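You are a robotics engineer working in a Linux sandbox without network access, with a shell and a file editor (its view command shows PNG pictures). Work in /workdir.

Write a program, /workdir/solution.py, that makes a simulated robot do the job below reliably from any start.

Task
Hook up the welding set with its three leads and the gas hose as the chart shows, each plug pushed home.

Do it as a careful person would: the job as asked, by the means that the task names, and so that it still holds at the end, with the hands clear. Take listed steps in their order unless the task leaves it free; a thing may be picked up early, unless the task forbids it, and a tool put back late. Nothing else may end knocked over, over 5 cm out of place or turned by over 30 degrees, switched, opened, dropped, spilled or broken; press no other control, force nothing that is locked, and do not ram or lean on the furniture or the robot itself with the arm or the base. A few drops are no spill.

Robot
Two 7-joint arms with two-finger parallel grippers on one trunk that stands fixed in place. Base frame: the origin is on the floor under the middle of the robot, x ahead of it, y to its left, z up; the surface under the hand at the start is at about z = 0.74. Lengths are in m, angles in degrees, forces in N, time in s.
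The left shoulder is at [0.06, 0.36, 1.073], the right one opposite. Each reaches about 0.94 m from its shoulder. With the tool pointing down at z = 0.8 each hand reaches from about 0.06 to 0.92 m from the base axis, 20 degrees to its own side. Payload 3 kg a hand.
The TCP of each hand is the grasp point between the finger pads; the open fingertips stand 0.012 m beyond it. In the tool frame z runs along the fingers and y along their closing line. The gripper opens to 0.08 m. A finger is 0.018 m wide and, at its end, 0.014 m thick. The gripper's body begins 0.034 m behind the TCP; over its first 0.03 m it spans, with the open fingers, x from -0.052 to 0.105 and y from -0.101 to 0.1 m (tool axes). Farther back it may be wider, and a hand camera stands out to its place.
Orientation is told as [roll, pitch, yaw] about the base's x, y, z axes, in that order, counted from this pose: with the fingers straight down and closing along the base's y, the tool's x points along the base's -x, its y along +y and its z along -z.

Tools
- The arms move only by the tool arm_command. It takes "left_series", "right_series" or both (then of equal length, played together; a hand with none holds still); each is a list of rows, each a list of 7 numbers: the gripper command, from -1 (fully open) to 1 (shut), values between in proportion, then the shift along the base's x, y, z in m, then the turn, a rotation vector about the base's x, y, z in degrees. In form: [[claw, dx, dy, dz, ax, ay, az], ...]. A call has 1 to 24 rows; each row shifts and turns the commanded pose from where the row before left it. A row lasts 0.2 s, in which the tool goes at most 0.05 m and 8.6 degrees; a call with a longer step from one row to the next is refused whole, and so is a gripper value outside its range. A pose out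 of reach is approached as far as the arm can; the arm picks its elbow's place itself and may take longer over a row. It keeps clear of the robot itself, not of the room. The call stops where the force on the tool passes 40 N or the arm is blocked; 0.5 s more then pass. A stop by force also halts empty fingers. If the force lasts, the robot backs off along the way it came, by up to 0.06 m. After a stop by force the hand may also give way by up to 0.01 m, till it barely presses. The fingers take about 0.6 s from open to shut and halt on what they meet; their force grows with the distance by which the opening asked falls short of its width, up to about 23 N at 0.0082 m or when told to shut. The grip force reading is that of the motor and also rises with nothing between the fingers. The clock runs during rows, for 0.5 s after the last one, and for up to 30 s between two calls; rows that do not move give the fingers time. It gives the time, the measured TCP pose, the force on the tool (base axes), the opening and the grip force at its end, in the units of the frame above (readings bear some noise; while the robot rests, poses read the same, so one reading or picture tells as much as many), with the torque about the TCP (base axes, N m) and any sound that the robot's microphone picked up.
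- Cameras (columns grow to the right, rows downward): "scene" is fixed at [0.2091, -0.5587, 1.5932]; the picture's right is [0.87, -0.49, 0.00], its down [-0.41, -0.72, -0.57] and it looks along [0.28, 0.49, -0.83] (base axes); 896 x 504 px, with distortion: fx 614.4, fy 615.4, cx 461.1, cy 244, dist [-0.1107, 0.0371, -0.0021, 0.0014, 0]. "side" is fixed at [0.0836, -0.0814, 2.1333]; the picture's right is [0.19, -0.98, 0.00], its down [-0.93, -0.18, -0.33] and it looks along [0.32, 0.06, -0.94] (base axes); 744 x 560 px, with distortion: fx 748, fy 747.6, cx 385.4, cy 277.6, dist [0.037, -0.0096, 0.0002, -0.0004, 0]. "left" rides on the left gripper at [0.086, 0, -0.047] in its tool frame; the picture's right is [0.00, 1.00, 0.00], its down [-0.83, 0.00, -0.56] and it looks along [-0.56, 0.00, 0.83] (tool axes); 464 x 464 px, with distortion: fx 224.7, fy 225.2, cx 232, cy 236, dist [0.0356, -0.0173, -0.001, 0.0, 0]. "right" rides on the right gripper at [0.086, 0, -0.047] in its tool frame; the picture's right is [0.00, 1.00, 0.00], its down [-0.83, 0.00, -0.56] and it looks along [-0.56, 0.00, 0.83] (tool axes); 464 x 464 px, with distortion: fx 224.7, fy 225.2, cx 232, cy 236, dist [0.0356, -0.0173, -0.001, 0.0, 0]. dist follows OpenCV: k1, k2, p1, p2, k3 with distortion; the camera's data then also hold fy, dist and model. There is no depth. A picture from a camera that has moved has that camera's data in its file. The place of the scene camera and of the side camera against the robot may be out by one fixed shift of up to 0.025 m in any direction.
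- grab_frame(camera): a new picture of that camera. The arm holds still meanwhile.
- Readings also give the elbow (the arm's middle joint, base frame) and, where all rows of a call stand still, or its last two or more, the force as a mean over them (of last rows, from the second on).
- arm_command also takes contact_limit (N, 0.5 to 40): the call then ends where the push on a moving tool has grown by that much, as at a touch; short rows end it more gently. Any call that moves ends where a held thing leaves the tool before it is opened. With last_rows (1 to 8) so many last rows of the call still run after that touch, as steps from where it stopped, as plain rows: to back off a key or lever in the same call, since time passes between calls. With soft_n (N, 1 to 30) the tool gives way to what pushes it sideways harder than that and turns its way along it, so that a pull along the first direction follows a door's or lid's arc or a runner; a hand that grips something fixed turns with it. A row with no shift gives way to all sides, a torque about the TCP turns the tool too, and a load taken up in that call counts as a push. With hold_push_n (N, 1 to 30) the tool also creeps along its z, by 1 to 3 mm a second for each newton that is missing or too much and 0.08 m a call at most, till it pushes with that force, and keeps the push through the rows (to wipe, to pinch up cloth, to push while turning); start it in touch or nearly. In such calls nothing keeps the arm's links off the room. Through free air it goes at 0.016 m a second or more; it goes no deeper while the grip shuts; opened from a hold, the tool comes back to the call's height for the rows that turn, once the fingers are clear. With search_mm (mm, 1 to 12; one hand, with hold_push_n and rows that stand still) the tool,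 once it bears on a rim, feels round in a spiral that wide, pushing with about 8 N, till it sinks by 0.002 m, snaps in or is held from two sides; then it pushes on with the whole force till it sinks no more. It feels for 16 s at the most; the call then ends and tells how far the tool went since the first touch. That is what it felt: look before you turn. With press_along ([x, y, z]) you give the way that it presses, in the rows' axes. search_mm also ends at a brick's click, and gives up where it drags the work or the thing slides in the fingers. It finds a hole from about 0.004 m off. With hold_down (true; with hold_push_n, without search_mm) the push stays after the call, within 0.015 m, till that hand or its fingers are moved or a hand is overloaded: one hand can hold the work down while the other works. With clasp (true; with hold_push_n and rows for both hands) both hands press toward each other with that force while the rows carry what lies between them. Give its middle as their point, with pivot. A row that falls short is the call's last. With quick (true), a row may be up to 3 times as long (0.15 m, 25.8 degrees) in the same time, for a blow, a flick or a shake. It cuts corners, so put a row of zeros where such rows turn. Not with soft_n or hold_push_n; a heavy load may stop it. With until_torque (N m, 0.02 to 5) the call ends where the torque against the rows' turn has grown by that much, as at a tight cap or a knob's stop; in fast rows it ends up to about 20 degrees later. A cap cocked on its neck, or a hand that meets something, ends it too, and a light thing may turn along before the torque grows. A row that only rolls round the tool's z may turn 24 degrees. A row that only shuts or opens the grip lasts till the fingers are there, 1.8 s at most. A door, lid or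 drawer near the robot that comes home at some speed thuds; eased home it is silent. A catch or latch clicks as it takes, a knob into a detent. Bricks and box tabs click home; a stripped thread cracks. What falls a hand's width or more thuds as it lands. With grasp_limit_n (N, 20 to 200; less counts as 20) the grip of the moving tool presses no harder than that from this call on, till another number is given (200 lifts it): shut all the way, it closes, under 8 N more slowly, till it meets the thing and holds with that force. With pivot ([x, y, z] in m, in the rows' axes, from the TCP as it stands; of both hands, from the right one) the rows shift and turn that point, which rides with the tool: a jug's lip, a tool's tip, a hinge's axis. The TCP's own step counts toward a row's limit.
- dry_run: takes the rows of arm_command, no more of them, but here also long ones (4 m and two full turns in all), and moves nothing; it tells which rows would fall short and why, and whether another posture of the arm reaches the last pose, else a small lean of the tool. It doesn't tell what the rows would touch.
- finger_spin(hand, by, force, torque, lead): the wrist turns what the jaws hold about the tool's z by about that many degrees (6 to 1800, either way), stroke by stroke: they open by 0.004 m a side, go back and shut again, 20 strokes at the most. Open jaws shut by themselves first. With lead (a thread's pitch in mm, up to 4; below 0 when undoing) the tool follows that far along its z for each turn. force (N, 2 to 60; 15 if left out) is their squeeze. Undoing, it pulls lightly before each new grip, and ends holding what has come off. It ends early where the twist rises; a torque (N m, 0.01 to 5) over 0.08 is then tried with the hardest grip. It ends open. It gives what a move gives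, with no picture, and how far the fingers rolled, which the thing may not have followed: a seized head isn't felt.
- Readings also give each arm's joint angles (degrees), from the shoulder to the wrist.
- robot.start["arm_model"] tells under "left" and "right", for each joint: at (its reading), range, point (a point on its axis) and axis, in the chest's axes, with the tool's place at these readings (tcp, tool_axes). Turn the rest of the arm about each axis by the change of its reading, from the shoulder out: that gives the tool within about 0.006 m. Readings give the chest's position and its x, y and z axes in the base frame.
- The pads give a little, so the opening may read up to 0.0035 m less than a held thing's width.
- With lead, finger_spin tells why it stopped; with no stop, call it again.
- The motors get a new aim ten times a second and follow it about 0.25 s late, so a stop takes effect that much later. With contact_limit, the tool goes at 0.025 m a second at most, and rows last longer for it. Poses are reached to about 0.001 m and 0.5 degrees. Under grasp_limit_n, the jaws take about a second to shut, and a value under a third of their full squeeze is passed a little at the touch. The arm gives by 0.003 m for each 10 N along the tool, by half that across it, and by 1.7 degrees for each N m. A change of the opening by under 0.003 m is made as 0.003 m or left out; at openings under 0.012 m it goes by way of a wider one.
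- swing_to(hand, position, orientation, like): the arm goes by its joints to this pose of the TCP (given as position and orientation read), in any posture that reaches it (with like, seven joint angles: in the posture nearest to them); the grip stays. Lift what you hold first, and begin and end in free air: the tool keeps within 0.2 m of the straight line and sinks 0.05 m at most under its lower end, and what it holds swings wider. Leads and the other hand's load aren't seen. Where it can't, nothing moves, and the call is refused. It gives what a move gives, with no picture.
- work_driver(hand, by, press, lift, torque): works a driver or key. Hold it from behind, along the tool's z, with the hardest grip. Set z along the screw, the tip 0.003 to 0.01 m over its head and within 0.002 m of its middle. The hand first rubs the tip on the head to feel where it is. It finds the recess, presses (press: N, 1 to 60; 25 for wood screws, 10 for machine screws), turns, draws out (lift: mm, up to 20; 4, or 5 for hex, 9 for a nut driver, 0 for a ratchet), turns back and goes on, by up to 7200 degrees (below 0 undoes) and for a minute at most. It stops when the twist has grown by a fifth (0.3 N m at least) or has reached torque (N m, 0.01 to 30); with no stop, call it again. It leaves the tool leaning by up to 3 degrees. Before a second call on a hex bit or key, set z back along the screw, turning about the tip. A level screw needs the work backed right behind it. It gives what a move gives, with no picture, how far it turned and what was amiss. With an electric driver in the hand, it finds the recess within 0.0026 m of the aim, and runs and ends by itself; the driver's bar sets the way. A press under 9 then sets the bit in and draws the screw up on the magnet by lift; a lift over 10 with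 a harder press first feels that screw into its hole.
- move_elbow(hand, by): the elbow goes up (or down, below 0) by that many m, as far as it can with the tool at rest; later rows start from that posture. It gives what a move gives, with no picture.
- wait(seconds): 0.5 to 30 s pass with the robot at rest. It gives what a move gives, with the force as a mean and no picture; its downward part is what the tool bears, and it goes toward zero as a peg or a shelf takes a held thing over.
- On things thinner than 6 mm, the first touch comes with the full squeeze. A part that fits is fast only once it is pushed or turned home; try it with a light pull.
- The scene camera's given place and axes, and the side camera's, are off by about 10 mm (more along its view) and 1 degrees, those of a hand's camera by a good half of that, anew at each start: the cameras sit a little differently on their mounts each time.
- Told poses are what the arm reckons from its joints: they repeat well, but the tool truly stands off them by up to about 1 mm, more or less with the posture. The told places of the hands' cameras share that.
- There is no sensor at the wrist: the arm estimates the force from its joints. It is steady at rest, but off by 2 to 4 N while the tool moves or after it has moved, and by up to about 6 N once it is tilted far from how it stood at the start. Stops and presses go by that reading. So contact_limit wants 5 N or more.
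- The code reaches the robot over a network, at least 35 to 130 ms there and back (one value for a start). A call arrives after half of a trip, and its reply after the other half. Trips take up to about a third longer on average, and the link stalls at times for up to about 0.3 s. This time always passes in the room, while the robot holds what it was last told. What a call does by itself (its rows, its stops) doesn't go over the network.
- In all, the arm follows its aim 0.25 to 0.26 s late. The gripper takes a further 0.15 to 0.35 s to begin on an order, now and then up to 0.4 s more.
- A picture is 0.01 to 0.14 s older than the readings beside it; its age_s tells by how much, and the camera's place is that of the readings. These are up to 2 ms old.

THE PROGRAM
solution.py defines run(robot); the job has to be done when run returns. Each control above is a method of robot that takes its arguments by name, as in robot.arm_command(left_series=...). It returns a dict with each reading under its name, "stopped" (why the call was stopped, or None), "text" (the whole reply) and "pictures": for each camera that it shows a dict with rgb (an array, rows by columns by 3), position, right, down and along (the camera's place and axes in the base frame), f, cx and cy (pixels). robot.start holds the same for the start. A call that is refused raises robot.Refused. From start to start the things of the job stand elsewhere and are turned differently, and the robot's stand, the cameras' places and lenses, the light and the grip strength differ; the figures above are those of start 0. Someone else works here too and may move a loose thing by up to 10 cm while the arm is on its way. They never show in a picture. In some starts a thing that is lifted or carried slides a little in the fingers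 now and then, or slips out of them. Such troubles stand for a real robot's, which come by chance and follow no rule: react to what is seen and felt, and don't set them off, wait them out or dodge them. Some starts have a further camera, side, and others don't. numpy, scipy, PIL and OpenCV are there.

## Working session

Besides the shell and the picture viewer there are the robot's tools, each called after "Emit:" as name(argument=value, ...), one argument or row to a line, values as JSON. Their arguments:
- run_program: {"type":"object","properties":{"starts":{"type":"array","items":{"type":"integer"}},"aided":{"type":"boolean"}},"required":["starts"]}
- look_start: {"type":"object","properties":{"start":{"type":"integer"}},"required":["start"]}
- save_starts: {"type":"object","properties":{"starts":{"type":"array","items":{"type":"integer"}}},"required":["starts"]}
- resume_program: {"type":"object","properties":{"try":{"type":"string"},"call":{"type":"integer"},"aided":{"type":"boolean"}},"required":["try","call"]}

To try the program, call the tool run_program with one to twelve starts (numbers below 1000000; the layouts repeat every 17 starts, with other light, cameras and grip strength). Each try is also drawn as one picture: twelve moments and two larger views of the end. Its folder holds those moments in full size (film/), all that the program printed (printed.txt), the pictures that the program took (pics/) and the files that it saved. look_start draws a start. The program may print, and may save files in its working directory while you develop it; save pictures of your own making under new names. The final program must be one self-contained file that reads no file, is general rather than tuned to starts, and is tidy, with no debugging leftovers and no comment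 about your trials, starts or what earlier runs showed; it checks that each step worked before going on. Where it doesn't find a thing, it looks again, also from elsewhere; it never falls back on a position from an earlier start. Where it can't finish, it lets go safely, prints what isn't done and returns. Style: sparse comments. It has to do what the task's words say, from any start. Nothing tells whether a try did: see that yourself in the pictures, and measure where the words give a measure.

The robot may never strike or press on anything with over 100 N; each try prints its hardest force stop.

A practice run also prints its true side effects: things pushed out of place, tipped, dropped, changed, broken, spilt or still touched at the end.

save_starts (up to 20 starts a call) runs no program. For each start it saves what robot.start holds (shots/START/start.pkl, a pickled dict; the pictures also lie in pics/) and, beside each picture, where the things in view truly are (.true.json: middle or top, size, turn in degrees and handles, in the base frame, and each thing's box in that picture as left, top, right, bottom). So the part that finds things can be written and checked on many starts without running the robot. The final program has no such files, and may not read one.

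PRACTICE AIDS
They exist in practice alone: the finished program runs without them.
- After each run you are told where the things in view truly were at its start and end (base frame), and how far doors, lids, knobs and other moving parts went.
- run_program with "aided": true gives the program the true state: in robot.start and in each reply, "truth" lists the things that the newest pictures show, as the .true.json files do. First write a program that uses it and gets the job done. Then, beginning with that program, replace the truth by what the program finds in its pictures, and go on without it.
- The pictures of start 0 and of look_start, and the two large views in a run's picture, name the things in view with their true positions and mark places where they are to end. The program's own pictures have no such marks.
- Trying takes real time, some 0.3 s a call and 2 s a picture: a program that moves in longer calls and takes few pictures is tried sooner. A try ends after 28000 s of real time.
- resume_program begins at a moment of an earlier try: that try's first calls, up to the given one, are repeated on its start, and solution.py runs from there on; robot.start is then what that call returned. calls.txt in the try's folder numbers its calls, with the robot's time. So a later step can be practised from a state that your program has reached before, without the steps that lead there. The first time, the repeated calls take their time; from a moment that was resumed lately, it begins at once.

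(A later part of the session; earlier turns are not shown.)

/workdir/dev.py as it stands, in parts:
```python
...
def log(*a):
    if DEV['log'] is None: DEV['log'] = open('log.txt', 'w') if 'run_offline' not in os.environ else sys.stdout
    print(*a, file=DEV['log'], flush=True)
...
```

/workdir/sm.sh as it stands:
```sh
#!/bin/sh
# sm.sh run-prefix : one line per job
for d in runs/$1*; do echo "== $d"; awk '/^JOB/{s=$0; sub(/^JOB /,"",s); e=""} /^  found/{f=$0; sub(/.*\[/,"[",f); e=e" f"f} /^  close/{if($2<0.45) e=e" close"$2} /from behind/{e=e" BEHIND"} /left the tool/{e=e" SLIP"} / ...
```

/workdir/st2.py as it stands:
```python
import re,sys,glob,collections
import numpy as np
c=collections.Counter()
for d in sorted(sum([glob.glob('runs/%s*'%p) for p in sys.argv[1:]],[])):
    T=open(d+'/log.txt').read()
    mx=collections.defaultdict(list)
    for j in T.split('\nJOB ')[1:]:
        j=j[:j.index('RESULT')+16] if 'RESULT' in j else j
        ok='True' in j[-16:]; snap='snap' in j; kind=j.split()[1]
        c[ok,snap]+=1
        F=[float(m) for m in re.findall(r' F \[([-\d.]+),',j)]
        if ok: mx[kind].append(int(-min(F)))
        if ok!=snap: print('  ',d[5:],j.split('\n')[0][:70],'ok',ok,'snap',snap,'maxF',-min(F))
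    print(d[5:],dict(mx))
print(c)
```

Emit:
run_program(
  starts=[36,39,43,48,50,35,37,44],
)

```text
start 36: the program ran to its end; ended at 887 s after 492 calls; force stops 0; side effects: none; picture: runs/030_start36/film.png
truly, at the start (base frame, m): black lead middle [0.306, 0.087, 0.746]; black plug middle [0.413, 0.147, 0.75], turned -86.0 degrees; black plug middle [0.42, 0.043, 0.75], turned -86.0 degrees; red lead middle [0.421, 0.092, 0.765]; red plug middle [0.532, 0.14, 0.75], turned -93.0 degrees; red plug middle [0.526, 0.036, 0.75], turned -93.0 degrees; yellow lead middle [0.385, -0.081, 0.745]; yellow plug middle [0.506, -0.096, 0.75], turned -123.0 degrees; yellow plug middle [0.45, -0.184, 0.75], turned -123.0 degrees; blue hose middle [0.392, -0.29, 0.745]; blue plug middle [0.508, -0.247, 0.748], turned -94.0 degrees; blue plug middle [0.5, -0.35, 0.748], turned -94.0 degrees; long rib middle [0.52, -0.524, 0.769], turned 0.0 degrees; long apron middle [0.52, -0.558, 0.769], turned 0.0 degrees
truly, at the end (base frame, m): black lead middle [0.451, 0.195, 0.78]; black plug middle [0.561, 0.255, 0.79], turned -90.0 degrees; black plug middle [0.56, 0.134, 0.791], turned -91.0 degrees; red lead middle [0.464, -0.051, 0.793]; red plug middle [0.56, 0.069, 0.79], turned -87.0 degrees; red plug middle [0.56, -0.169, 0.79], turned -93.0 degrees; yellow lead middle [0.45, -0.053, 0.792]; yellow plug middle [0.558, 0.007, 0.791], turned -86.0 degrees; yellow plug middle [0.559, -0.107, 0.789], turned -89.0 degrees; blue hose middle [0.451, -0.295, 0.778]; blue plug middle [0.562, -0.233, 0.79], turned -89.0 degrees; blue plug middle [0.562, -0.355, 0.79], turned -90.0 degrees; long rib middle [0.52, -0.524, 0.769], turned 0.0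 degrees; long apron middle [0.52, -0.558, 0.769], turned 0.0 degrees; long rib middle [0.52, -0.592, 0.769], turned 0.0 degrees; long apron middle [0.52, -0.626, 0.769], turned 0.0 degrees
All plugs are home.

start 39: the program ran to its end; ended at 818 s after 457 calls; force stops 0; side effects: none; picture: runs/030_start39/film.png
truly, at the start (base frame, m): black lead middle [0.437, 0.328, 0.746]; black plug middle [0.526, 0.412, 0.75], turned -72.0 degrees; black plug middle [0.559, 0.313, 0.75], turned -72.0 degrees; red lead middle [0.449, 0.166, 0.748]; red plug middle [0.544, 0.242, 0.75], turned -77.0 degrees; red plug middle [0.569, 0.142, 0.751], turned -77.0 degrees; yellow lead middle [0.471, 0.094, 0.745]; yellow plug middle [0.592, 0.085, 0.75], turned -119.0 degrees; yellow plug middle [0.54, -0.005, 0.75], turned -120.0 degrees; blue hose middle [0.427, -0.14, 0.745]; blue plug middle [0.544, -0.102, 0.748], turned -96.0 degrees; blue plug middle [0.532, -0.205, 0.748], turned -96.0 degrees
truly, at the end (base frame, m): black lead middle [0.551, 0.343, 0.778]; black plug middle [0.661, 0.405, 0.79], turned -89.0 degrees; black plug middle [0.661, 0.283, 0.79], turned -89.0 degrees; red lead middle [0.565, 0.097, 0.78]; red plug middle [0.66, 0.219, 0.79], turned -88.0 degrees; red plug middle [0.661, -0.019, 0.79], turned -92.0 degrees; yellow lead middle [0.551, 0.102, 0.779]; yellow plug middle [0.659, 0.158, 0.789], turned -91.0 degrees; yellow plug middle [0.658, 0.044, 0.791], turned -91.0 degrees; blue hose middle [0.551, -0.143, 0.776]; blue plug middle [0.661, -0.083, 0.79], turned -90.0 degrees; blue plug middle [0.661, -0.204, 0.79], turned -91.0 degrees; square tube leg middle [0.445, -0.615, 0.795], turned -90.0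 degrees; square tube leg middle [0.445, -0.705, 0.795], turned -90.0 degrees; long apron middle [0.62, -0.476, 0.769], turned 0.0 degrees; long rib middle [0.62, -0.442, 0.769], turned 0.0 degrees
All plugs are home.

start 43: the program ran to its end; ended at 830 s after 445 calls; force stops 0; side effects: none; picture: runs/030_start43/film.png
truly, at the start (base frame, m): black lead middle [0.563, 0.201, 0.752]; black plug middle [0.641, 0.297, 0.75], turned -67.0 degrees; black plug middle [0.681, 0.201, 0.75], turned -67.0 degrees; red lead middle [0.498, 0.101, 0.746]; red plug middle [0.597, 0.173, 0.75], turned -79.0 degrees; red plug middle [0.617, 0.071, 0.75], turned -79.0 degrees; yellow lead middle [0.482, -0.05, 0.745]; yellow plug middle [0.588, 0.009, 0.75], turned -86.0 degrees; yellow plug middle [0.594, -0.095, 0.75], turned -86.0 degrees; blue hose middle [0.502, -0.268, 0.745]; blue plug middle [0.619, -0.228, 0.748], turned -96.0 degrees; blue plug middle [0.608, -0.332, 0.748], turned -96.0 degrees
truly, at the end (base frame, m): black lead middle [0.602, 0.189, 0.785]; black plug middle [0.711, 0.255, 0.789], turned -90.0 degrees; black plug middle [0.711, 0.133, 0.79], turned -91.0 degrees; red lead middle [0.615, -0.051, 0.78]; red plug middle [0.711, 0.069, 0.79], turned -88.0 degrees; red plug middle [0.711, -0.169, 0.79], turned -92.0 degrees; yellow lead middle [0.6, -0.053, 0.779]; yellow plug middle [0.708, 0.006, 0.791], turned -88.0 degrees; yellow plug middle [0.708, -0.107, 0.791], turned -90.0 degrees; blue hose middle [0.602, -0.294, 0.776]; blue plug middle [0.712, -0.233, 0.79], turned -91.0 degrees; blue plug middle [0.712, -0.355, 0.79], turned -90.0 degrees; job card middle [0.26, 0.67, 0.96], turned 0.0 degrees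; top tool cabinet drawer middle [0.1, 0.691, 0.872], slid to 0.0 (shut 0.0, open 0.375); square tube leg middle [0.495, -0.765, 0.795], turned -90.0 degrees
truly, parts that move: top tool cabinet drawer slides from 0 (shut) to 375 (open) mm: 0 at the start, 0 to 0 on the way, 0 at the end
All plugs are home.

start 48: the program ran to its end; ended at 753 s after 378 calls; force stops 0; side effects: none; picture: runs/030_start48/film.png
truly, at the start (base frame, m): black lead middle [0.529, 0.264, 0.746]; black plug middle [0.592, 0.373, 0.75], turned -54.0 degrees; black plug middle [0.649, 0.279, 0.75], turned -56.0 degrees; red lead middle [0.516, 0.121, 0.748]; red plug middle [0.626, 0.167, 0.75], turned -92.0 degrees; red plug middle [0.628, 0.08, 0.75], turned -85.0 degrees; yellow lead middle [0.501, 0.104, 0.745]; yellow plug middle [0.615, 0.147, 0.75], turned -94.0 degrees; yellow plug middle [0.605, 0.044, 0.75], turned -95.0 degrees; blue hose middle [0.364, -0.101, 0.743]; blue plug middle [0.463, -0.029, 0.748], turned -79.0 degrees; blue plug middle [0.484, -0.13, 0.748], turned -79.0 degrees; long rib middle [0.62, -0.424, 0.769], turned 0.0 degrees; long apron middle [0.62, -0.458, 0.769], turned 0.0 degrees
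truly, at the end (base frame, m): black lead middle [0.551, 0.295, 0.777]; black plug middle [0.661, 0.355, 0.789], turned -90.0 degrees; black plug middle [0.659, 0.234, 0.79], turned -91.0 degrees; red lead middle [0.564, 0.05, 0.78]; red plug middle [0.66, 0.169, 0.79], turned -88.0 degrees; red plug middle [0.661, -0.069, 0.79], turned -92.0 degrees; yellow lead middle [0.551, 0.049, 0.773]; yellow plug middle [0.659, 0.107, 0.79], turned -90.0 degrees; yellow plug middle [0.658, -0.007, 0.79], turned -89.0 degrees; blue hose middle [0.551, -0.193, 0.778]; blue plug middle [0.661, -0.133, 0.79], turned -90.0 degrees; blue plug middle [0.662, -0.255, 0.79], turned -90.0 degrees; job card middle [0.21, 0.77, 0.96], turned 0.0 degrees; square tube leg middle [0.445, -0.665, 0.795], turned -90.0 degrees; square tube leg middle [0.445, -0.755, 0.795], turned -90.0 degrees; long rib middle [0.62, -0.492, 0.769], turned 0.0 degrees
All plugs are home.

start 50: the program ran to its end; ended at 1116 s after 661 calls; force stops 0; side effects: none; picture: runs/030_start50/film.png
truly, at the start (base frame, m): black lead middle [0.516, 0.191, 0.746]; black plug middle [0.624, 0.25, 0.75], turned -87.0 degrees; black plug middle [0.63, 0.146, 0.75], turned -87.0 degrees; red lead middle [0.535, 0.02, 0.746]; red plug middle [0.647, 0.07, 0.75], turned -91.0 degrees; red plug middle [0.645, -0.034, 0.75], turned -91.0 degrees; yellow lead middle [0.509, -0.172, 0.746]; yellow plug middle [0.616, -0.114, 0.75], turned -88.0 degrees; yellow plug middle [0.62, -0.221, 0.751], turned -87.0 degrees; blue hose middle [0.51, -0.271, 0.747]; blue plug middle [0.634, -0.279, 0.748], turned -118.0 degrees; blue plug middle [0.583, -0.37, 0.748], turned -118.0 degrees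; long rib middle [0.62, -0.524, 0.769], turned 0.0 degrees
truly, at the end (base frame, m): black lead middle [0.551, 0.193, 0.777]; black plug middle [0.661, 0.255, 0.79], turned -89.0 degrees; black plug middle [0.66, 0.133, 0.789], turned -89.0 degrees; red lead middle [0.572, -0.052, 0.769]; red plug middle [0.661, 0.069, 0.79], turned -88.0 degrees; red plug middle [0.66, -0.169, 0.79], turned -92.0 degrees; yellow lead middle [0.554, -0.049, 0.767]; yellow plug middle [0.658, 0.007, 0.789], turned -89.0 degrees; yellow plug middle [0.659, -0.107, 0.79], turned -91.0 degrees; blue hose middle [0.552, -0.287, 0.776]; blue plug middle [0.661, -0.233, 0.789], turned -90.0 degrees; blue plug middle [0.661, -0.355, 0.79], turned -91.0 degrees; long rib middle [0.62, -0.524, 0.769], turned 0.0 degrees; square tube leg middle [0.445, -0.765, 0.795], turned -90.0 degrees; long apron middle [0.62, -0.558, 0.769], turned 0.0 degrees; long rib middle [0.62, -0.592, 0.769], turned 0.0 degrees
All plugs are home.

start 35: the program ran to its end; ended at 759 s after 401 calls; force stops 0; side effects: none; picture: runs/030_start35/film.png
truly, at the start (base frame, m): black lead middle [0.464, 0.271, 0.746]; black plug middle [0.579, 0.313, 0.75], turned -96.0 degrees; black plug middle [0.569, 0.21, 0.75], turned -95.0 degrees; red lead middle [0.517, 0.075, 0.746]; red plug middle [0.634, 0.111, 0.75], turned -98.0 degrees; red plug middle [0.619, 0.008, 0.75], turned -98.0 degrees; yellow lead middle [0.39, 0.011, 0.744]; yellow plug middle [0.496, 0.07, 0.75], turned -86.0 degrees; yellow plug middle [0.503, -0.033, 0.75], turned -86.0 degrees; blue hose middle [0.501, -0.335, 0.745]; blue plug middle [0.584, -0.244, 0.748], turned -67.0 degrees; blue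 plug middle [0.624, -0.34, 0.748], turned -67.0 degrees
truly, at the end (base frame, m): black lead middle [0.551, 0.243, 0.777]; black plug middle [0.66, 0.305, 0.79], turned -90.0 degrees; black plug middle [0.661, 0.183, 0.789], turned -90.0 degrees; red lead middle [0.564, -0.001, 0.778]; red plug middle [0.66, 0.119, 0.79], turned -88.0 degrees; red plug middle [0.66, -0.119, 0.79], turned -92.0 degrees; yellow lead middle [0.55, 0.0, 0.78]; yellow plug middle [0.658, 0.057, 0.789], turned -90.0 degrees; yellow plug middle [0.659, -0.057, 0.791], turned -89.0 degrees; blue hose middle [0.551, -0.243, 0.778]; blue plug middle [0.662, -0.183, 0.79], turned -90.0 degrees; blue plug middle [0.661, -0.305, 0.79], turned -90.0 degrees; job card middle [0.21, 0.72, 0.96], turned 0.0 degrees; square tube leg middle [0.445, -0.715, 0.795], turned -90.0 degrees; long apron middle [0.62, -0.508, 0.769], turned 0.0 degrees; long rib middle [0.62, -0.474, 0.769], turned 0.0 degrees
All plugs are home.

start 37: the program ran to its end; ended at 791 s after 427 calls; force stops 0; side effects: none; picture: runs/030_start37/film.png
truly, at the start (base frame, m): black lead middle [0.461, 0.273, 0.746]; black plug middle [0.565, 0.339, 0.75], turned -83.0 degrees; black plug middle [0.578, 0.236, 0.75], turned -83.0 degrees; red lead middle [0.432, 0.065, 0.746]; red plug middle [0.535, 0.131, 0.75], turned -82.0 degrees; red plug middle [0.548, 0.028, 0.75], turned -82.0 degrees; yellow lead middle [0.405, -0.092, 0.745]; yellow plug middle [0.506, -0.024, 0.75], turned -82.0 degrees; yellow plug middle [0.521, -0.128, 0.75], turned -81.0 degrees; blue hose middle [0.451, -0.181, 0.747]; blue plug middle [0.572, -0.179, 0.748], turned -114.0 degrees; blue plug middle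 [0.538, -0.267, 0.748], turned -110.0 degrees
truly, at the end (base frame, m): black lead middle [0.501, 0.244, 0.777]; black plug middle [0.61, 0.305, 0.79], turned -90.0 degrees; black plug middle [0.611, 0.183, 0.789], turned -90.0 degrees; red lead middle [0.514, -0.001, 0.779]; red plug middle [0.609, 0.119, 0.79], turned -88.0 degrees; red plug middle [0.61, -0.119, 0.79], turned -92.0 degrees; yellow lead middle [0.518, -0.039, 0.774]; yellow plug middle [0.609, 0.056, 0.789], turned -88.0 degrees; yellow plug middle [0.609, -0.058, 0.789], turned -87.0 degrees; blue hose middle [0.527, -0.195, 0.786]; blue plug middle [0.612, -0.182, 0.79], turned -92.0 degrees; blue plug middle [0.611, -0.304, 0.79], turned -92.0 degrees; job card middle [0.16, 0.72, 0.96], turned 0.0 degrees; square tube leg middle [0.395, -0.715, 0.795], turned -90.0 degrees; long apron middle [0.57, -0.508, 0.769], turned 0.0 degrees; long rib middle [0.57, -0.474, 0.769], turned 0.0 degrees
All plugs are home.

start 44: the program ran to its end; ended at 753 s after 440 calls; force stops 0; side effects: none; picture: runs/030_start44/film.png
truly, at the start (base frame, m): black lead middle [0.38, 0.404, 0.746]; black plug middle [0.5, 0.43, 0.75], turned -103.0 degrees; black plug middle [0.476, 0.329, 0.75], turned -103.0 degrees; red lead middle [0.391, 0.221, 0.746]; red plug middle [0.512, 0.236, 0.75], turned -108.0 degrees; red plug middle [0.48, 0.137, 0.75], turned -108.0 degrees; yellow lead middle [0.394, 0.056, 0.745]; yellow plug middle [0.515, 0.061, 0.75], turned -114.0 degrees; yellow plug middle [0.474, -0.035, 0.75], turned -113.0 degrees; blue hose middle [0.327, -0.193, 0.745]; blue plug middle [0.42, -0.113, 0.748], turned -74.0 degrees; blue plug middle [0.449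, -0.213, 0.748], turned -74.0 degrees
truly, at the end (base frame, m): black lead middle [0.451, 0.344, 0.776]; black plug middle [0.561, 0.405, 0.789], turned -90.0 degrees; black plug middle [0.56, 0.283, 0.789], turned -90.0 degrees; red lead middle [0.465, 0.1, 0.78]; red plug middle [0.56, 0.219, 0.79], turned -88.0 degrees; red plug middle [0.561, -0.019, 0.79], turned -92.0 degrees; yellow lead middle [0.451, 0.099, 0.778]; yellow plug middle [0.559, 0.157, 0.791], turned -90.0 degrees; yellow plug middle [0.558, 0.043, 0.79], turned -91.0 degrees; blue hose middle [0.451, -0.144, 0.776]; blue plug middle [0.562, -0.083, 0.79], turned -90.0 degrees; blue plug middle [0.561, -0.205, 0.789], turned -89.0 degrees; square tube leg middle [0.345, -0.615, 0.795], turned -90.0 degrees; long apron middle [0.52, -0.476, 0.769], turned 0.0 degrees; long rib middle [0.52, -0.442, 0.769], turned 0.0 degrees; square tube leg middle [0.345, -0.705, 0.795], turned -90.0 degrees
All plugs are home.
```

```bash
cd /workdir; cat > an.sh <<'E'
#!/bin/sh
# an.sh run : only the jobs that did not succeed or had an event
./sm.sh $1 ${2:-150} | grep -v "^END" | awk '/^==/{if(n)print "   jobs",n; n=0; print; next} {n++} /^-/||/STOP|heard|touch/{print} END{print "   jobs",n}' | sed -E 's/ q0\.[0-9]+//; s/0\.7[45][0-9]*\]/]/; s/ cost / c/; s/ tilt / t/'
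grep -c "stretched\|was blocked" runs/$1*/log.txt | grep -v ":0"
E
chmod +x an.sh; ./an.sh 030; python3 st2.py 030 | tail -1
```

```text
== runs/030_start35
- right TUG yellow [ 0.553 -0.0956 ] y-45->4 c0.92 t0 at [ 0.496 -0.037 0.755] by [-0.074 0.042 0.003] to yellow [ 0.5011 -0.017 0
   jobs 9
== runs/030_start36
- right blue [ 0.5305 -0.2277 ] y17->6 c-0.60 t28 b28 SHORT SHORT
- left red [0.4996 0.0391 ] y43->2 c-0.59 t28 b28 f[-12.5 5. -0.6]
- right red [0.5152 0.0322 ] y39->2 c-0.20 t28 b28 f[-9.4 5.3 -2.6]
- right TUG yellow [ 0.5577 -0.0874 ] y-31->3 c1.39 t0 at [ 0.486 -0.048 0.754] by [-0.026 -0.015 0.003] to yellow [ 0.542 -0.0611
   jobs 12
== runs/030_start37
- right TUG yellow [ 0.5098 -0.0303 ] y34->3 c1.29 t0 at [ 0.425 -0.086 0.754] by [0.028 0.048 0.003] to yellow [ 0.5536 -0.0327 0
- right yellow [ 0.5703 -0.154 0.7872] y13 p5.6->4 c1.33 t28 b28
   jobs 10
== runs/030_start39
- left black [0.5726 0.3164 ] y19->1 c-0.17 t28 b28 SLIP
- left TUG red [0.6258 0.0977 ] y-17->5 c1.77 t20 at [0.469 0.171 0.759] by [-0.055 0. 0.003] to red [0.5863 0.1557 0.7512] y3 p0.
- left TUG yellow [ 0.5551 -0.0168 ] y-47->4 c0.88 t20 at [0.485 0.06 0.757] by [-0.048 -0.028 0.003] to yellow [0.5363 0.0012 0.7
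   jobs 11
== runs/030_start43
+ left red [0.6345 0.0411 ] y46 p-7.7->2 c-0.60 t28 b28 f[-6.2 -2.1 -0. ] BEHIND touch
- right TUG yellow [ 0.6102 -0.0939 ] y4->4 c1.26 t20 at [ 0.546 -0.098 0.757] by [ 0. -0.085 0.003] to yellow [ 0.6102 -0.1789 0.
- right TUG yellow [0.6414 0.0229 ] y27->3 c1.00 t0 at [ 0.537 -0.038 0.755] by [0.015 0.026 0.003] to yellow [ 0.6731 -0.0115 0.7
   jobs 10
== runs/030_start44
- left black [0.5412 0.2823 ] y-14->1 c-0.45 t28 b33 SHORT SHORT
- left yellow [0.5292 0.0532 ] y-25->3 c0.14 t28 b28 SLIP
- left TUG yellow [0.5463 0.1112 ] y-8->3 c0.56 t0 at [0.485 0.12 0.757] by [-0.026 0.015 0.003] to yellow [0.5209 0.1371 0.7499] 
   jobs 11
== runs/030_start48
- left TUG red [0.604 0.1535 ] y46->2 c1.73 t0 at [0.547 0.096 0.763] by [-0.074 -0.043 0.003] to red [0.5304 0.111 0.7503] y46 p0
   jobs 9
== runs/030_start50
- right TUG yellow [ 0.6646 -0.2356 ] y-11 p-6.3->4 c1.77 t0 at [ 0.604 -0.226 0.761] by [-0.026 0.015 0.003] to yellow [ 0.6386 -
- right yellow [ 0.6447 -0.2033 ] y4->4 c2.07 t28 b37 twist -10 rise 0.034 touch
- right yellow [ 0.6453 -0.2034 ] y3->4 c3.09 t23 b37 twist -10 rise 0.034 touch
- right blue [ 0.6608 -0.2526 ] y-35->6 c3.30 t28 b37 twist 10 touch
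- right TUG yellow [ 0.6601 -0.2188 ] y-4->4 c3.00 t20 at [ 0.597 -0.216 0.761] by [-0.026 0.015 0.003] to yellow [ 0.6342 -0.2038
- right blue [ 0.6604 -0.2403 ] y-29->6 c4.14 t23 b33 twist 10 touch
- left TUG yellow [ 0.6432 -0.1937 ] y6->4 c4.73 t20 at [ 0.58 -0.203 0.762] by [-0.027 0.048 0.003] to yellow [ 0.6157 -0.1461 0.
- left yellow [ 0.6196 -0.1308 ] y44 p-3.7->4 c5.44 t28 b37 twist -10 rise 0.034 touch touch
- right TUG blue [ 0.6492 -0.1446 ] y30->6 c4.37 t0 at [ 0.499 -0.244 0.76 ] by [-0.074 0.042 0.003] to blue [ 0.6052 -0.1906 0.74
- right TUG blue [ 0.6419 -0.1554 ] y29->6 c4.82 t20 at [ 0.535 -0.216 0.758] by [-0.085 0. 0.003] to blue [ 0.5727 -0.2171 0.7494
- left TUG yellow [ 0.5787 -0.2503 ] y-50->4 c2.98 t0 at [ 0.536 -0.202 0.758] by [-0.027 0.048 0.003] to yellow [ 0.5697 -0.1749 
   jobs 19
Counter({(True, True): 64, (False, False): 27})
```

Emit:
run_program(
  starts=[67,84,101,53,42,38,45,46,54,41],
)

```text
start 67: the program ran to its end; ended at 1284 s after 759 calls; force stops 0; side effects: none; picture: runs/031_start67/film.png
truly, at the start (base frame, m): black lead middle [0.516, 0.191, 0.746]; black plug middle [0.624, 0.25, 0.75], turned -87.0 degrees; black plug middle [0.63, 0.146, 0.75], turned -87.0 degrees; red lead middle [0.535, 0.02, 0.746]; red plug middle [0.647, 0.07, 0.75], turned -91.0 degrees; red plug middle [0.645, -0.034, 0.75], turned -91.0 degrees; yellow lead middle [0.509, -0.172, 0.746]; yellow plug middle [0.616, -0.114, 0.75], turned -88.0 degrees; yellow plug middle [0.62, -0.221, 0.751], turned -87.0 degrees; blue hose middle [0.51, -0.271, 0.747]; blue plug middle [0.634, -0.279, 0.748], turned -118.0 degrees; blue plug middle [0.583, -0.37, 0.748], turned -118.0 degrees
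truly, at the end (base frame, m): black lead middle [0.551, 0.194, 0.779]; black plug middle [0.659, 0.255, 0.789], turned -90.0 degrees; black plug middle [0.661, 0.133, 0.79], turned -91.0 degrees; red lead middle [0.565, -0.05, 0.779]; red plug middle [0.66, 0.069, 0.79], turned -88.0 degrees; red plug middle [0.661, -0.169, 0.79], turned -92.0 degrees; yellow lead middle [0.555, -0.076, 0.771]; yellow plug middle [0.659, 0.006, 0.79], turned -89.0 degrees; yellow plug middle [0.642, -0.145, 0.761], turned -82.0 degrees; blue hose middle [0.551, -0.295, 0.777]; blue plug middle [0.66, -0.233, 0.79], turned -90.0 degrees; blue plug middle [0.662, -0.355, 0.79], turned -90.0 degrees; job card middle [0.21, 0.67, 0.96], turned 0.0 degrees; long rib middle [0.62, -0.524, 0.769], turned 0.0 degrees; square tube leg middle [0.445, -0.765, 0.795], turned -90.0 degrees; long apron middle [0.62, -0.558, 0.769], turned 0.0 degrees
Not done, from the left: socket 5 (yellow)

start 84: the program ran to its end; ended at 861 s after 499 calls; force stops 0; side effects: none; picture: runs/031_start84/film.png
truly, at the start (base frame, m): black lead middle [0.516, 0.192, 0.746]; black plug middle [0.624, 0.25, 0.75], turned -87.0 degrees; black plug middle [0.63, 0.146, 0.75], turned -87.0 degrees; red lead middle [0.535, 0.02, 0.746]; red plug middle [0.647, 0.071, 0.75], turned -91.0 degrees; red plug middle [0.645, -0.034, 0.75], turned -91.0 degrees; yellow lead middle [0.509, -0.172, 0.746]; yellow plug middle [0.616, -0.114, 0.75], turned -88.0 degrees; yellow plug middle [0.62, -0.221, 0.751], turned -87.0 degrees; blue hose middle [0.51, -0.271, 0.747]; blue plug middle [0.634, -0.279, 0.748], turned -118.0 degrees; blue plug middle [0.583, -0.369, 0.748], turned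 -118.0 degrees; long rib middle [0.62, -0.524, 0.769], turned 0.0 degrees; long apron middle [0.62, -0.558, 0.769], turned 0.0 degrees; long rib middle [0.62, -0.592, 0.769], turned 0.0 degrees
truly, at the end (base frame, m): black lead middle [0.551, 0.193, 0.777]; black plug middle [0.66, 0.255, 0.789], turned -89.0 degrees; black plug middle [0.66, 0.133, 0.79], turned -90.0 degrees; red lead middle [0.565, -0.051, 0.778]; red plug middle [0.66, 0.069, 0.79], turned -88.0 degrees; red plug middle [0.66, -0.169, 0.79], turned -92.0 degrees; yellow lead middle [0.551, -0.049, 0.775]; yellow plug middle [0.659, 0.007, 0.789], turned -88.0 degrees; yellow plug middle [0.659, -0.107, 0.789], turned -90.0 degrees; blue hose middle [0.551, -0.294, 0.778]; blue plug middle [0.661, -0.233, 0.79], turned -90.0 degrees; blue plug middle [0.661, -0.355, 0.79], turned -91.0 degrees; long rib middle [0.62, -0.524, 0.769], turned 0.0 degrees; square tube leg middle [0.445, -0.765, 0.795], turned -90.0 degrees; long apron middle [0.62, -0.558, 0.769], turned 0.0 degrees; long rib middle [0.62, -0.592, 0.769], turned 0.0 degrees
All plugs are home.

start 101: the program ran to its end; ended at 858 s after 461 calls; force stops 0; side effects: none; picture: runs/031_start101/film.png
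truly, at the start (base frame, m): black lead middle [0.516, 0.192, 0.746]; black plug middle [0.624, 0.25, 0.75], turned -87.0 degrees; black plug middle [0.63, 0.146, 0.75], turned -87.0 degrees; red lead middle [0.535, 0.02, 0.746]; red plug middle [0.647, 0.071, 0.75], turned -91.0 degrees; red plug middle [0.645, -0.034, 0.75], turned -91.0 degrees; yellow lead middle [0.509, -0.172, 0.746]; yellow plug middle [0.616, -0.114, 0.75], turned -88.0 degrees; yellow plug middle [0.62, -0.221, 0.751], turned -87.0 degrees; blue hose middle [0.51, -0.271, 0.747]; blue plug middle [0.634, -0.279, 0.748], turned -118.0 degrees; blue plug middle [0.583, -0.369, 0.748], turned -118.0 degrees
truly, at the end (base frame, m): black lead middle [0.551, 0.195, 0.778]; black plug middle [0.661, 0.255, 0.79], turned -90.0 degrees; black plug middle [0.661, 0.133, 0.79], turned -90.0 degrees; red lead middle [0.564, -0.051, 0.779]; red plug middle [0.66, 0.069, 0.79], turned -88.0 degrees; red plug middle [0.661, -0.169, 0.79], turned -92.0 degrees; yellow lead middle [0.554, -0.063, 0.776]; yellow plug middle [0.658, 0.006, 0.79], turned -88.0 degrees; yellow plug middle [0.658, -0.108, 0.791], turned -88.0 degrees; blue hose middle [0.552, -0.291, 0.779]; blue plug middle [0.662, -0.233, 0.79], turned -91.0 degrees; blue plug middle [0.662, -0.355, 0.79], turned -90.0 degrees; job card middle [0.21, 0.67, 0.96], turned 0.0 degrees; long rib middle [0.62, -0.524, 0.769], turned 0.0 degrees; square tube leg middle [0.445, -0.765, 0.795], turned -90.0 degrees; long apron middle [0.62, -0.558, 0.769], turned 0.0 degrees
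All plugs are home.

start 53: the program ran to its end; ended at 826 s after 438 calls; force stops 0; side effects: none; picture: runs/031_start53/film.png
truly, at the start (base frame, m): black lead middle [0.306, 0.087, 0.746]; black plug middle [0.413, 0.146, 0.75], turned -86.0 degrees; black plug middle [0.42, 0.043, 0.75], turned -86.0 degrees; red lead middle [0.421, 0.092, 0.765]; red plug middle [0.532, 0.14, 0.75], turned -93.0 degrees; red plug middle [0.526, 0.036, 0.75], turned -93.0 degrees; yellow lead middle [0.385, -0.081, 0.745]; yellow plug middle [0.506, -0.096, 0.75], turned -123.0 degrees; yellow plug middle [0.45, -0.184, 0.75], turned -123.0 degrees; blue hose middle [0.392, -0.291, 0.745]; blue plug middle [0.507, -0.247, 0.748], turned -94.0 degrees; blue plug middle [0.5, -0.351, 0.748], turned -94.0 degrees; long rib middle [0.52, -0.524, 0.769], turned 0.0 degrees; long apron middle [0.52, -0.558, 0.769], turned 0.0 degrees
truly, at the end (base frame, m): black lead middle [0.451, 0.194, 0.776]; black plug middle [0.561, 0.255, 0.789], turned -90.0 degrees; black plug middle [0.56, 0.133, 0.789], turned -89.0 degrees; red lead middle [0.464, -0.051, 0.792]; red plug middle [0.56, 0.069, 0.79], turned -88.0 degrees; red plug middle [0.56, -0.169, 0.79], turned -92.0 degrees; yellow lead middle [0.45, -0.053, 0.792]; yellow plug middle [0.558, 0.007, 0.791], turned -88.0 degrees; yellow plug middle [0.559, -0.107, 0.79], turned -90.0 degrees; blue hose middle [0.451, -0.294, 0.777]; blue plug middle [0.562, -0.233, 0.79], turned -90.0 degrees; blue plug middle [0.561, -0.355, 0.79], turned -90.0 degrees; long rib middle [0.52, -0.524, 0.769], turned 0.0 degrees; long apron middle [0.52, -0.558, 0.769], turned 0.0 degrees; long rib middle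 [0.52, -0.592, 0.769], turned 0.0 degrees; long apron middle [0.52, -0.626, 0.769], turned 0.0 degrees
All plugs are home.

start 42: the program ran to its end; ended at 771 s after 374 calls; force stops 0; side effects: none; picture: runs/031_start42/film.png
truly, at the start (base frame, m): black lead middle [0.4, 0.185, 0.746]; black plug middle [0.522, 0.195, 0.75], turned -111.0 degrees; black plug middle [0.485, 0.098, 0.75], turned -111.0 degrees; red lead middle [0.477, 0.047, 0.756]; red plug middle [0.572, 0.117, 0.751], turned -79.0 degrees; red plug middle [0.595, 0.015, 0.753], turned -77.0 degrees; yellow lead middle [0.464, -0.129, 0.745]; yellow plug middle [0.556, -0.053, 0.75], turned -74.0 degrees; yellow plug middle [0.585, -0.153, 0.75], turned -74.0 degrees; blue hose middle [0.41, -0.27, 0.745]; blue plug middle [0.499, -0.186, 0.748], turned -72.0 degrees; blue plug middle [0.532, -0.284, 0.748], turned -71.0 degrees
truly, at the end (base frame, m): black lead middle [0.551, 0.245, 0.779]; black plug middle [0.66, 0.305, 0.79], turned -90.0 degrees; black plug middle [0.661, 0.183, 0.79], turned -91.0 degrees; red lead middle [0.564, 0.002, 0.789]; red plug middle [0.66, 0.119, 0.79], turned -88.0 degrees; red plug middle [0.659, -0.119, 0.79], turned -92.0 degrees; yellow lead middle [0.55, 0.006, 0.795]; yellow plug middle [0.658, 0.057, 0.79], turned -91.0 degrees; yellow plug middle [0.659, -0.057, 0.79], turned -90.0 degrees; blue hose middle [0.551, -0.243, 0.778]; blue plug middle [0.662, -0.183, 0.79], turned -91.0 degrees; blue plug middle [0.662, -0.305, 0.79], turned -90.0 degrees; square tube leg middle [0.445, -0.715, 0.795], turned -90.0 degrees; long apron middle [0.62, -0.508, 0.769], turned 0.0 degrees; long rib middle [0.62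, -0.474, 0.769], turned 0.0 degrees; long rib middle [0.62, -0.542, 0.769], turned 0.0 degrees
All plugs are home.

start 38: the program ran to its end; ended at 700 s after 398 calls; force stops 0; side effects: none; picture: runs/031_start38/film.png
truly, at the start (base frame, m): black lead middle [0.374, 0.261, 0.746]; black plug middle [0.497, 0.27, 0.75], turned -111.0 degrees; black plug middle [0.459, 0.173, 0.75], turned -111.0 degrees; red lead middle [0.431, 0.137, 0.753]; red plug middle [0.539, 0.187, 0.75], turned -89.0 degrees; red plug middle [0.543, 0.083, 0.75], turned -88.0 degrees; yellow lead middle [0.388, -0.002, 0.745]; yellow plug middle [0.507, 0.021, 0.75], turned -105.0 degrees; yellow plug middle [0.481, -0.08, 0.75], turned -105.0 degrees; blue hose middle [0.279, -0.268, 0.744]; blue plug middle [0.393, -0.222, 0.748], turned -93.0 degrees; blue plug middle [0.388, -0.326, 0.748], turned -93.0 degrees
truly, at the end (base frame, m): black lead middle [0.451, 0.193, 0.776]; black plug middle [0.561, 0.255, 0.789], turned -89.0 degrees; black plug middle [0.559, 0.133, 0.789], turned -90.0 degrees; red lead middle [0.464, -0.048, 0.785]; red plug middle [0.561, 0.069, 0.79], turned -88.0 degrees; red plug middle [0.561, -0.169, 0.79], turned -92.0 degrees; yellow lead middle [0.451, -0.051, 0.776]; yellow plug middle [0.558, 0.007, 0.79], turned -90.0 degrees; yellow plug middle [0.559, -0.107, 0.791], turned -89.0 degrees; blue hose middle [0.451, -0.294, 0.778]; blue plug middle [0.561, -0.233, 0.79], turned -90.0 degrees; blue plug middle [0.561, -0.355, 0.79], turned -89.0 degrees; long rib middle [0.52, -0.524, 0.769], turned 0.0 degrees; long apron middle [0.52, -0.558, 0.769], turned 0.0 degrees; long rib middle [0.52, -0.592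, 0.769], turned 0.0 degrees; long apron middle [0.52, -0.626, 0.769], turned 0.0 degrees
All plugs are home.

start 45: the program ran to its end; ended at 754 s after 430 calls; force stops 0; side effects: none; picture: runs/031_start45/film.png
truly, at the start (base frame, m): black lead middle [0.365, 0.261, 0.746]; black plug middle [0.465, 0.323, 0.75], turned -86.0 degrees; black plug middle [0.485, 0.224, 0.75], turned -84.0 degrees; red lead middle [0.324, 0.116, 0.746]; red plug middle [0.45, 0.127, 0.75], turned -109.0 degrees; red plug middle [0.407, 0.034, 0.75], turned -106.0 degrees; yellow lead middle [0.344, -0.087, 0.745]; yellow plug middle [0.463, -0.061, 0.75], turned -103.0 degrees; yellow plug middle [0.439, -0.162, 0.75], turned -103.0 degrees; blue hose middle [0.292, -0.307, 0.745]; blue plug middle [0.381, -0.222, 0.748], turned -71.0 degrees; blue plug middle [0.415, -0.32, 0.748], turned -71.0 degrees
truly, at the end (base frame, m): black lead middle [0.401, 0.195, 0.777]; black plug middle [0.51, 0.256, 0.79], turned -91.0 degrees; black plug middle [0.511, 0.133, 0.789], turned -91.0 degrees; red lead middle [0.414, -0.05, 0.78]; red plug middle [0.511, 0.069, 0.79], turned -88.0 degrees; red plug middle [0.51, -0.169, 0.79], turned -92.0 degrees; yellow lead middle [0.402, -0.053, 0.771]; yellow plug middle [0.509, 0.007, 0.789], turned -90.0 degrees; yellow plug middle [0.509, -0.107, 0.789], turned -90.0 degrees; blue hose middle [0.401, -0.295, 0.778]; blue plug middle [0.512, -0.233, 0.79], turned -89.0 degrees; blue plug middle [0.511, -0.355, 0.79], turned -89.0 degrees; long rib middle [0.47, -0.524, 0.769], turned 0.0 degrees; long apron middle [0.47, -0.558, 0.769], turned 0.0 degrees; long rib middle [0.47, -0.592, 0.769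], turned 0.0 degrees; long apron middle [0.47, -0.626, 0.769], turned 0.0 degrees
All plugs are home.

start 46: the program ran to its end; ended at 939 s after 490 calls; force stops 0; side effects: none; picture: runs/031_start46/film.png
truly, at the start (base frame, m): black lead middle [0.29, 0.237, 0.749]; black plug middle [0.403, 0.282, 0.751], turned -94.0 degrees; black plug middle [0.399, 0.186, 0.75], turned -91.0 degrees; red lead middle [0.375, 0.271, 0.746]; red plug middle [0.467, 0.351, 0.75], turned -74.0 degrees; red plug middle [0.496, 0.251, 0.75], turned -74.0 degrees; yellow lead middle [0.332, 0.118, 0.745]; yellow plug middle [0.453, 0.135, 0.75], turned -107.0 degrees; yellow plug middle [0.421, 0.036, 0.75], turned -107.0 degrees; blue hose middle [0.345, -0.253, 0.745]; blue plug middle [0.418, -0.154, 0.748], turned -61.0 degrees; blue plug middle [0.468, -0.245, 0.748], turned -61.0 degrees
truly, at the end (base frame, m): black lead middle [0.4, 0.344, 0.778]; black plug middle [0.51, 0.405, 0.79], turned -90.0 degrees; black plug middle [0.51, 0.283, 0.79], turned -91.0 degrees; red lead middle [0.414, 0.1, 0.78]; red plug middle [0.51, 0.219, 0.79], turned -88.0 degrees; red plug middle [0.51, -0.019, 0.79], turned -92.0 degrees; yellow lead middle [0.402, 0.092, 0.772]; yellow plug middle [0.509, 0.157, 0.789], turned -89.0 degrees; yellow plug middle [0.508, 0.043, 0.79], turned -91.0 degrees; blue hose middle [0.401, -0.144, 0.777]; blue plug middle [0.512, -0.083, 0.79], turned -90.0 degrees; blue plug middle [0.511, -0.205, 0.79], turned -90.0 degrees; square tube leg middle [0.295, -0.615, 0.795], turned -90.0 degrees; long apron middle [0.47, -0.476, 0.769], turned 0.0 degrees; long rib middle [0.47, -0.442, 0.769], turned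 0.0 degrees; long apron middle [0.47, -0.408, 0.769], turned 0.0 degrees
All plugs are home.

start 54: the program ran to its end; ended at 1145 s after 600 calls; force stops 0; side effects: none; picture: runs/031_start54/film.png
truly, at the start (base frame, m): black lead middle [0.461, 0.273, 0.746]; black plug middle [0.565, 0.339, 0.75], turned -83.0 degrees; black plug middle [0.578, 0.236, 0.75], turned -83.0 degrees; red lead middle [0.432, 0.065, 0.746]; red plug middle [0.535, 0.132, 0.75], turned -82.0 degrees; red plug middle [0.548, 0.029, 0.75], turned -82.0 degrees; yellow lead middle [0.405, -0.092, 0.745]; yellow plug middle [0.506, -0.024, 0.75], turned -82.0 degrees; yellow plug middle [0.521, -0.128, 0.75], turned -81.0 degrees; blue hose middle [0.451, -0.181, 0.747]; blue plug middle [0.572, -0.179, 0.748], turned -114.0 degrees; blue plug middle [0.538, -0.267, 0.748], turned -110.0 degrees
truly, at the end (base frame, m): black lead middle [0.501, 0.245, 0.778]; black plug middle [0.611, 0.306, 0.79], turned -91.0 degrees; black plug middle [0.611, 0.183, 0.789], turned -90.0 degrees; red lead middle [0.514, -0.001, 0.781]; red plug middle [0.609, 0.119, 0.79], turned -88.0 degrees; red plug middle [0.611, -0.119, 0.79], turned -92.0 degrees; yellow lead middle [0.53, -0.048, 0.775]; yellow plug middle [0.608, 0.056, 0.79], turned -87.0 degrees; yellow plug middle [0.609, -0.057, 0.791], turned 89.0 degrees; blue hose middle [0.522, -0.199, 0.779]; blue plug middle [0.611, -0.182, 0.79], turned -92.0 degrees; blue plug middle [0.612, -0.304, 0.79], turned -92.0 degrees; job card middle [0.16, 0.72, 0.96], turned 0.0 degrees; square tube leg middle [0.395, -0.715, 0.795], turned -90.0 degrees; long apron middle [0.57, -0.508, 0.769], turned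 0.0 degrees; long rib middle [0.57, -0.474, 0.769], turned 0.0 degrees
All plugs are home.

start 41: the program ran to its end; ended at 684 s after 366 calls; force stops 0; side effects: none; picture: runs/031_start41/film.png
truly, at the start (base frame, m): black lead middle [0.385, 0.177, 0.746]; black plug middle [0.487, 0.245, 0.75], turned -82.0 degrees; black plug middle [0.502, 0.142, 0.75], turned -82.0 degrees; red lead middle [0.427, -0.007, 0.746]; red plug middle [0.517, 0.075, 0.75], turned -73.0 degrees; red plug middle [0.548, -0.025, 0.75], turned -73.0 degrees; yellow lead middle [0.389, -0.13, 0.745]; yellow plug middle [0.504, -0.093, 0.75], turned -98.0 degrees; yellow plug middle [0.49, -0.196, 0.75], turned -98.0 degrees; blue hose middle [0.4, -0.321, 0.745]; blue plug middle [0.519, -0.287, 0.748], turned -99.0 degrees; blue plug middle [0.503, -0.389, 0.748], turned -99.0 degrees; long rib middle [0.57, -0.524, 0.769], turned 0.0 degrees; long apron middle [0.57, -0.558, 0.769], turned 0.0 degrees
truly, at the end (base frame, m): black lead middle [0.501, 0.194, 0.777]; black plug middle [0.609, 0.255, 0.789], turned -90.0 degrees; black plug middle [0.611, 0.133, 0.79], turned -90.0 degrees; red lead middle [0.515, -0.05, 0.78]; red plug middle [0.611, 0.069, 0.79], turned -88.0 degrees; red plug middle [0.611, -0.169, 0.79], turned -92.0 degrees; yellow lead middle [0.501, -0.052, 0.779]; yellow plug middle [0.609, 0.007, 0.791], turned -89.0 degrees; yellow plug middle [0.609, -0.107, 0.79], turned -90.0 degrees; blue hose middle [0.501, -0.294, 0.778]; blue plug middle [0.612, -0.233, 0.79], turned -90.0 degrees; blue plug middle [0.612, -0.355, 0.79], turned -90.0 degrees; long rib middle [0.57, -0.524, 0.769], turned 0.0 degrees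; long apron middle [0.57, -0.558, 0.769], turned 0.0 degrees; long rib middle [0.57, -0.592, 0.769], turned 0.0 degrees; long apron middle [0.57, -0.626, 0.769], turned 0.0 degrees
All plugs are home.
```

```bash
cd /workdir && ./sm.sh 031_start67 150 | sed -E 's/ q0\.[0-9]+//; s/0\.7[45][0-9]*\]/]/; s/ cost / c/; s/ tilt / t/' | cat -n; grep -A3 "^SCAN" runs/031_start67/log.txt | grep "SCAN\|loose" | tail -22 | cut -c1-100; n=$(grep -c ^SCAN runs/031_start67/log.txt); echo $n
```

```text
     1	== runs/031_start67
     2	+ right red [ 0.6602 -0.0337 ] y0->5 c-0.57 t28 b28 f[-2.7 0.6 -1.3] BEHIND
     3	+ left red [0.6179 0.0089 ] y33->2 c-0.60 t28 b28 f[-2.9 0.1 0.2]
     4	+ left black [0.6394 0.2516 ] y3->0 c-0.11 t28 b28 f[-3.6 -0. 0.7]
     5	+ left black [0.6462 0.1413 ] y-8->1 c-0.45 t28 b33 f[-5.4 0.8 0.1]
     6	+ right yellow [ 0.6319 -0.1153 ] y-0->3 c0.30 t28 b28 f[-4.1 0.9 1.7] BEHIND SLIP
     7	+ right blue [ 0.5627 -0.3386 ] y-58->7 c0.36 t28 b28 f[-5.7 1.6 3. ] SHORT
     8	- right yellow [ 0.6647 -0.2361 ] y-9->4 c1.84 t28 b37 twist -10 rise 0.034 touch
     9	- right TUG yellow [ 0.6635 -0.2378 ] y-13->4 c1.98 t20 at [ 0.601 -0.227 0.761] by [-0.026 0.015 0.003] to yellow [ 0.6375 -0.222
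    10	- right yellow [ 0.6444 -0.2076 ] y1 p-7.1->4 c2.60 t23 b37 twist -10 rise 0.034 touch
    11	- left yellow [ 0.6443 -0.2071 ] y1 p-7.0->4 c3.37 t28 b37 twist -10 rise 0.034
    12	- right blue [ 0.6595 -0.2579 ] y-36->6 c3.87 t23 b33 twist 20 touch
    13	- right TUG yellow [ 0.6574 -0.2204 ] y-7->4 c3.19 t0 at [ 0.596 -0.216 0.762] by [-0.03 0. 0.003] to yellow [ 0.6272 -0.2097 0.75
    14	- right blue [ 0.6591 -0.2486 ] y-30->6 c4.27 t28 b33 twist 10 touch
    15	- left TUG yellow [ 0.6433 -0.2028 ] y2->4 c5.13 t0 at [ 0.581 -0.207 0.762] by [-0.048 0.027 0.003] to yellow [ 0.5957 -0.1753 0.
    16	- left blue [ 0.6592 -0.1761 ] y10->6 c6.23 t28 b28 touch
    17	- right yellow [ 0.6205 -0.1596 0.7618] y31 p1.6->4 c6.90 t18 b37 rise 0.034 f[ 3.3 -0.4 9.3] BEHIND
    18	- right TUG blue [ 0.5481 -0.0829 ] y62 p-9.0->6 c1.17 t20 at [ 0.51 -0.157 0.768] by [ 0. -0.085 0.003] to blue [ 0.5803 -0.1969 
    19	+ left blue [ 0.5809 -0.193 ] y34->6 c0.83 t23 b33 f[-1. -0.2 1.1]
    20	- left TUG yellow [ 0.6628 -0.1402 ] y24 p-43.3->4 c7.33 t20 at [ 0.606 -0.165 0.803] by [0. 0.055 0.003] to yellow [ 0.6677 -0.10
    21	END [0, 1, 2, 3, 5, 6, 7]
SCAN 16 t 1006.2 plugged [0, 1, 2, 3, 5, 7]
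   loose yellow [ 0.6607 -0.1046  0.7509] y23 p-51.0 q0.61
   loose blue [ 0.5481 -0.0829  0.7499] y62 p-9.0 q0.90
SCAN 17 t 1058.5 plugged [0, 1, 2, 3, 5, 7]
   loose yellow [ 0.6606 -0.1396  0.7509] y28 p-42.6 q0.60
   loose blue [ 0.5809 -0.193   0.7499] y34 p0.0 q0.93
SCAN 18 t 1122.0 plugged [0, 1, 2, 3, 5, 6, 7]
   loose yellow [ 0.6619 -0.1395  0.7509] y27 p-41.4 q0.60
SCAN 19 t 1140.8 plugged [0, 1, 2, 3, 5, 6, 7]
   loose yellow [ 0.6624 -0.1404  0.7509] y27 p-41.9 q0.70
SCAN 20 t 1158.1 plugged [0, 1, 2, 3, 5, 6, 7]
   loose yellow [ 0.6628 -0.1402  0.7509] y24 p-43.3 q0.64
SCAN 21 t 1204.0 plugged [0, 1, 2, 3, 5, 6, 7]
   loose yellow [ 0.6534 -0.1405  0.7509] y19 p-38.9 q0.69
SCAN 22 t 1223.8 plugged [0, 1, 2, 3, 5, 6, 7]
   loose yellow [ 0.6543 -0.1404  0.7509] y19 p-37.2 q0.64
SCAN 23 t 1245.0 plugged [0, 1, 2, 3, 5, 6, 7]
   loose yellow [ 0.6537 -0.1406  0.7509] y17 p-39.8 q0.72
SCAN 24 t 1264.4 plugged [0, 1, 2, 3, 5, 6, 7]
   loose yellow [ 0.6545 -0.1407  0.7509] y19 p-36.8 q0.70
SCAN 25 t 1284.1 plugged [0, 1, 2, 3, 5, 6, 7]
   loose yellow [ 0.6539 -0.1409  0.755 ] y19 p-34.1 q0.69
26
```

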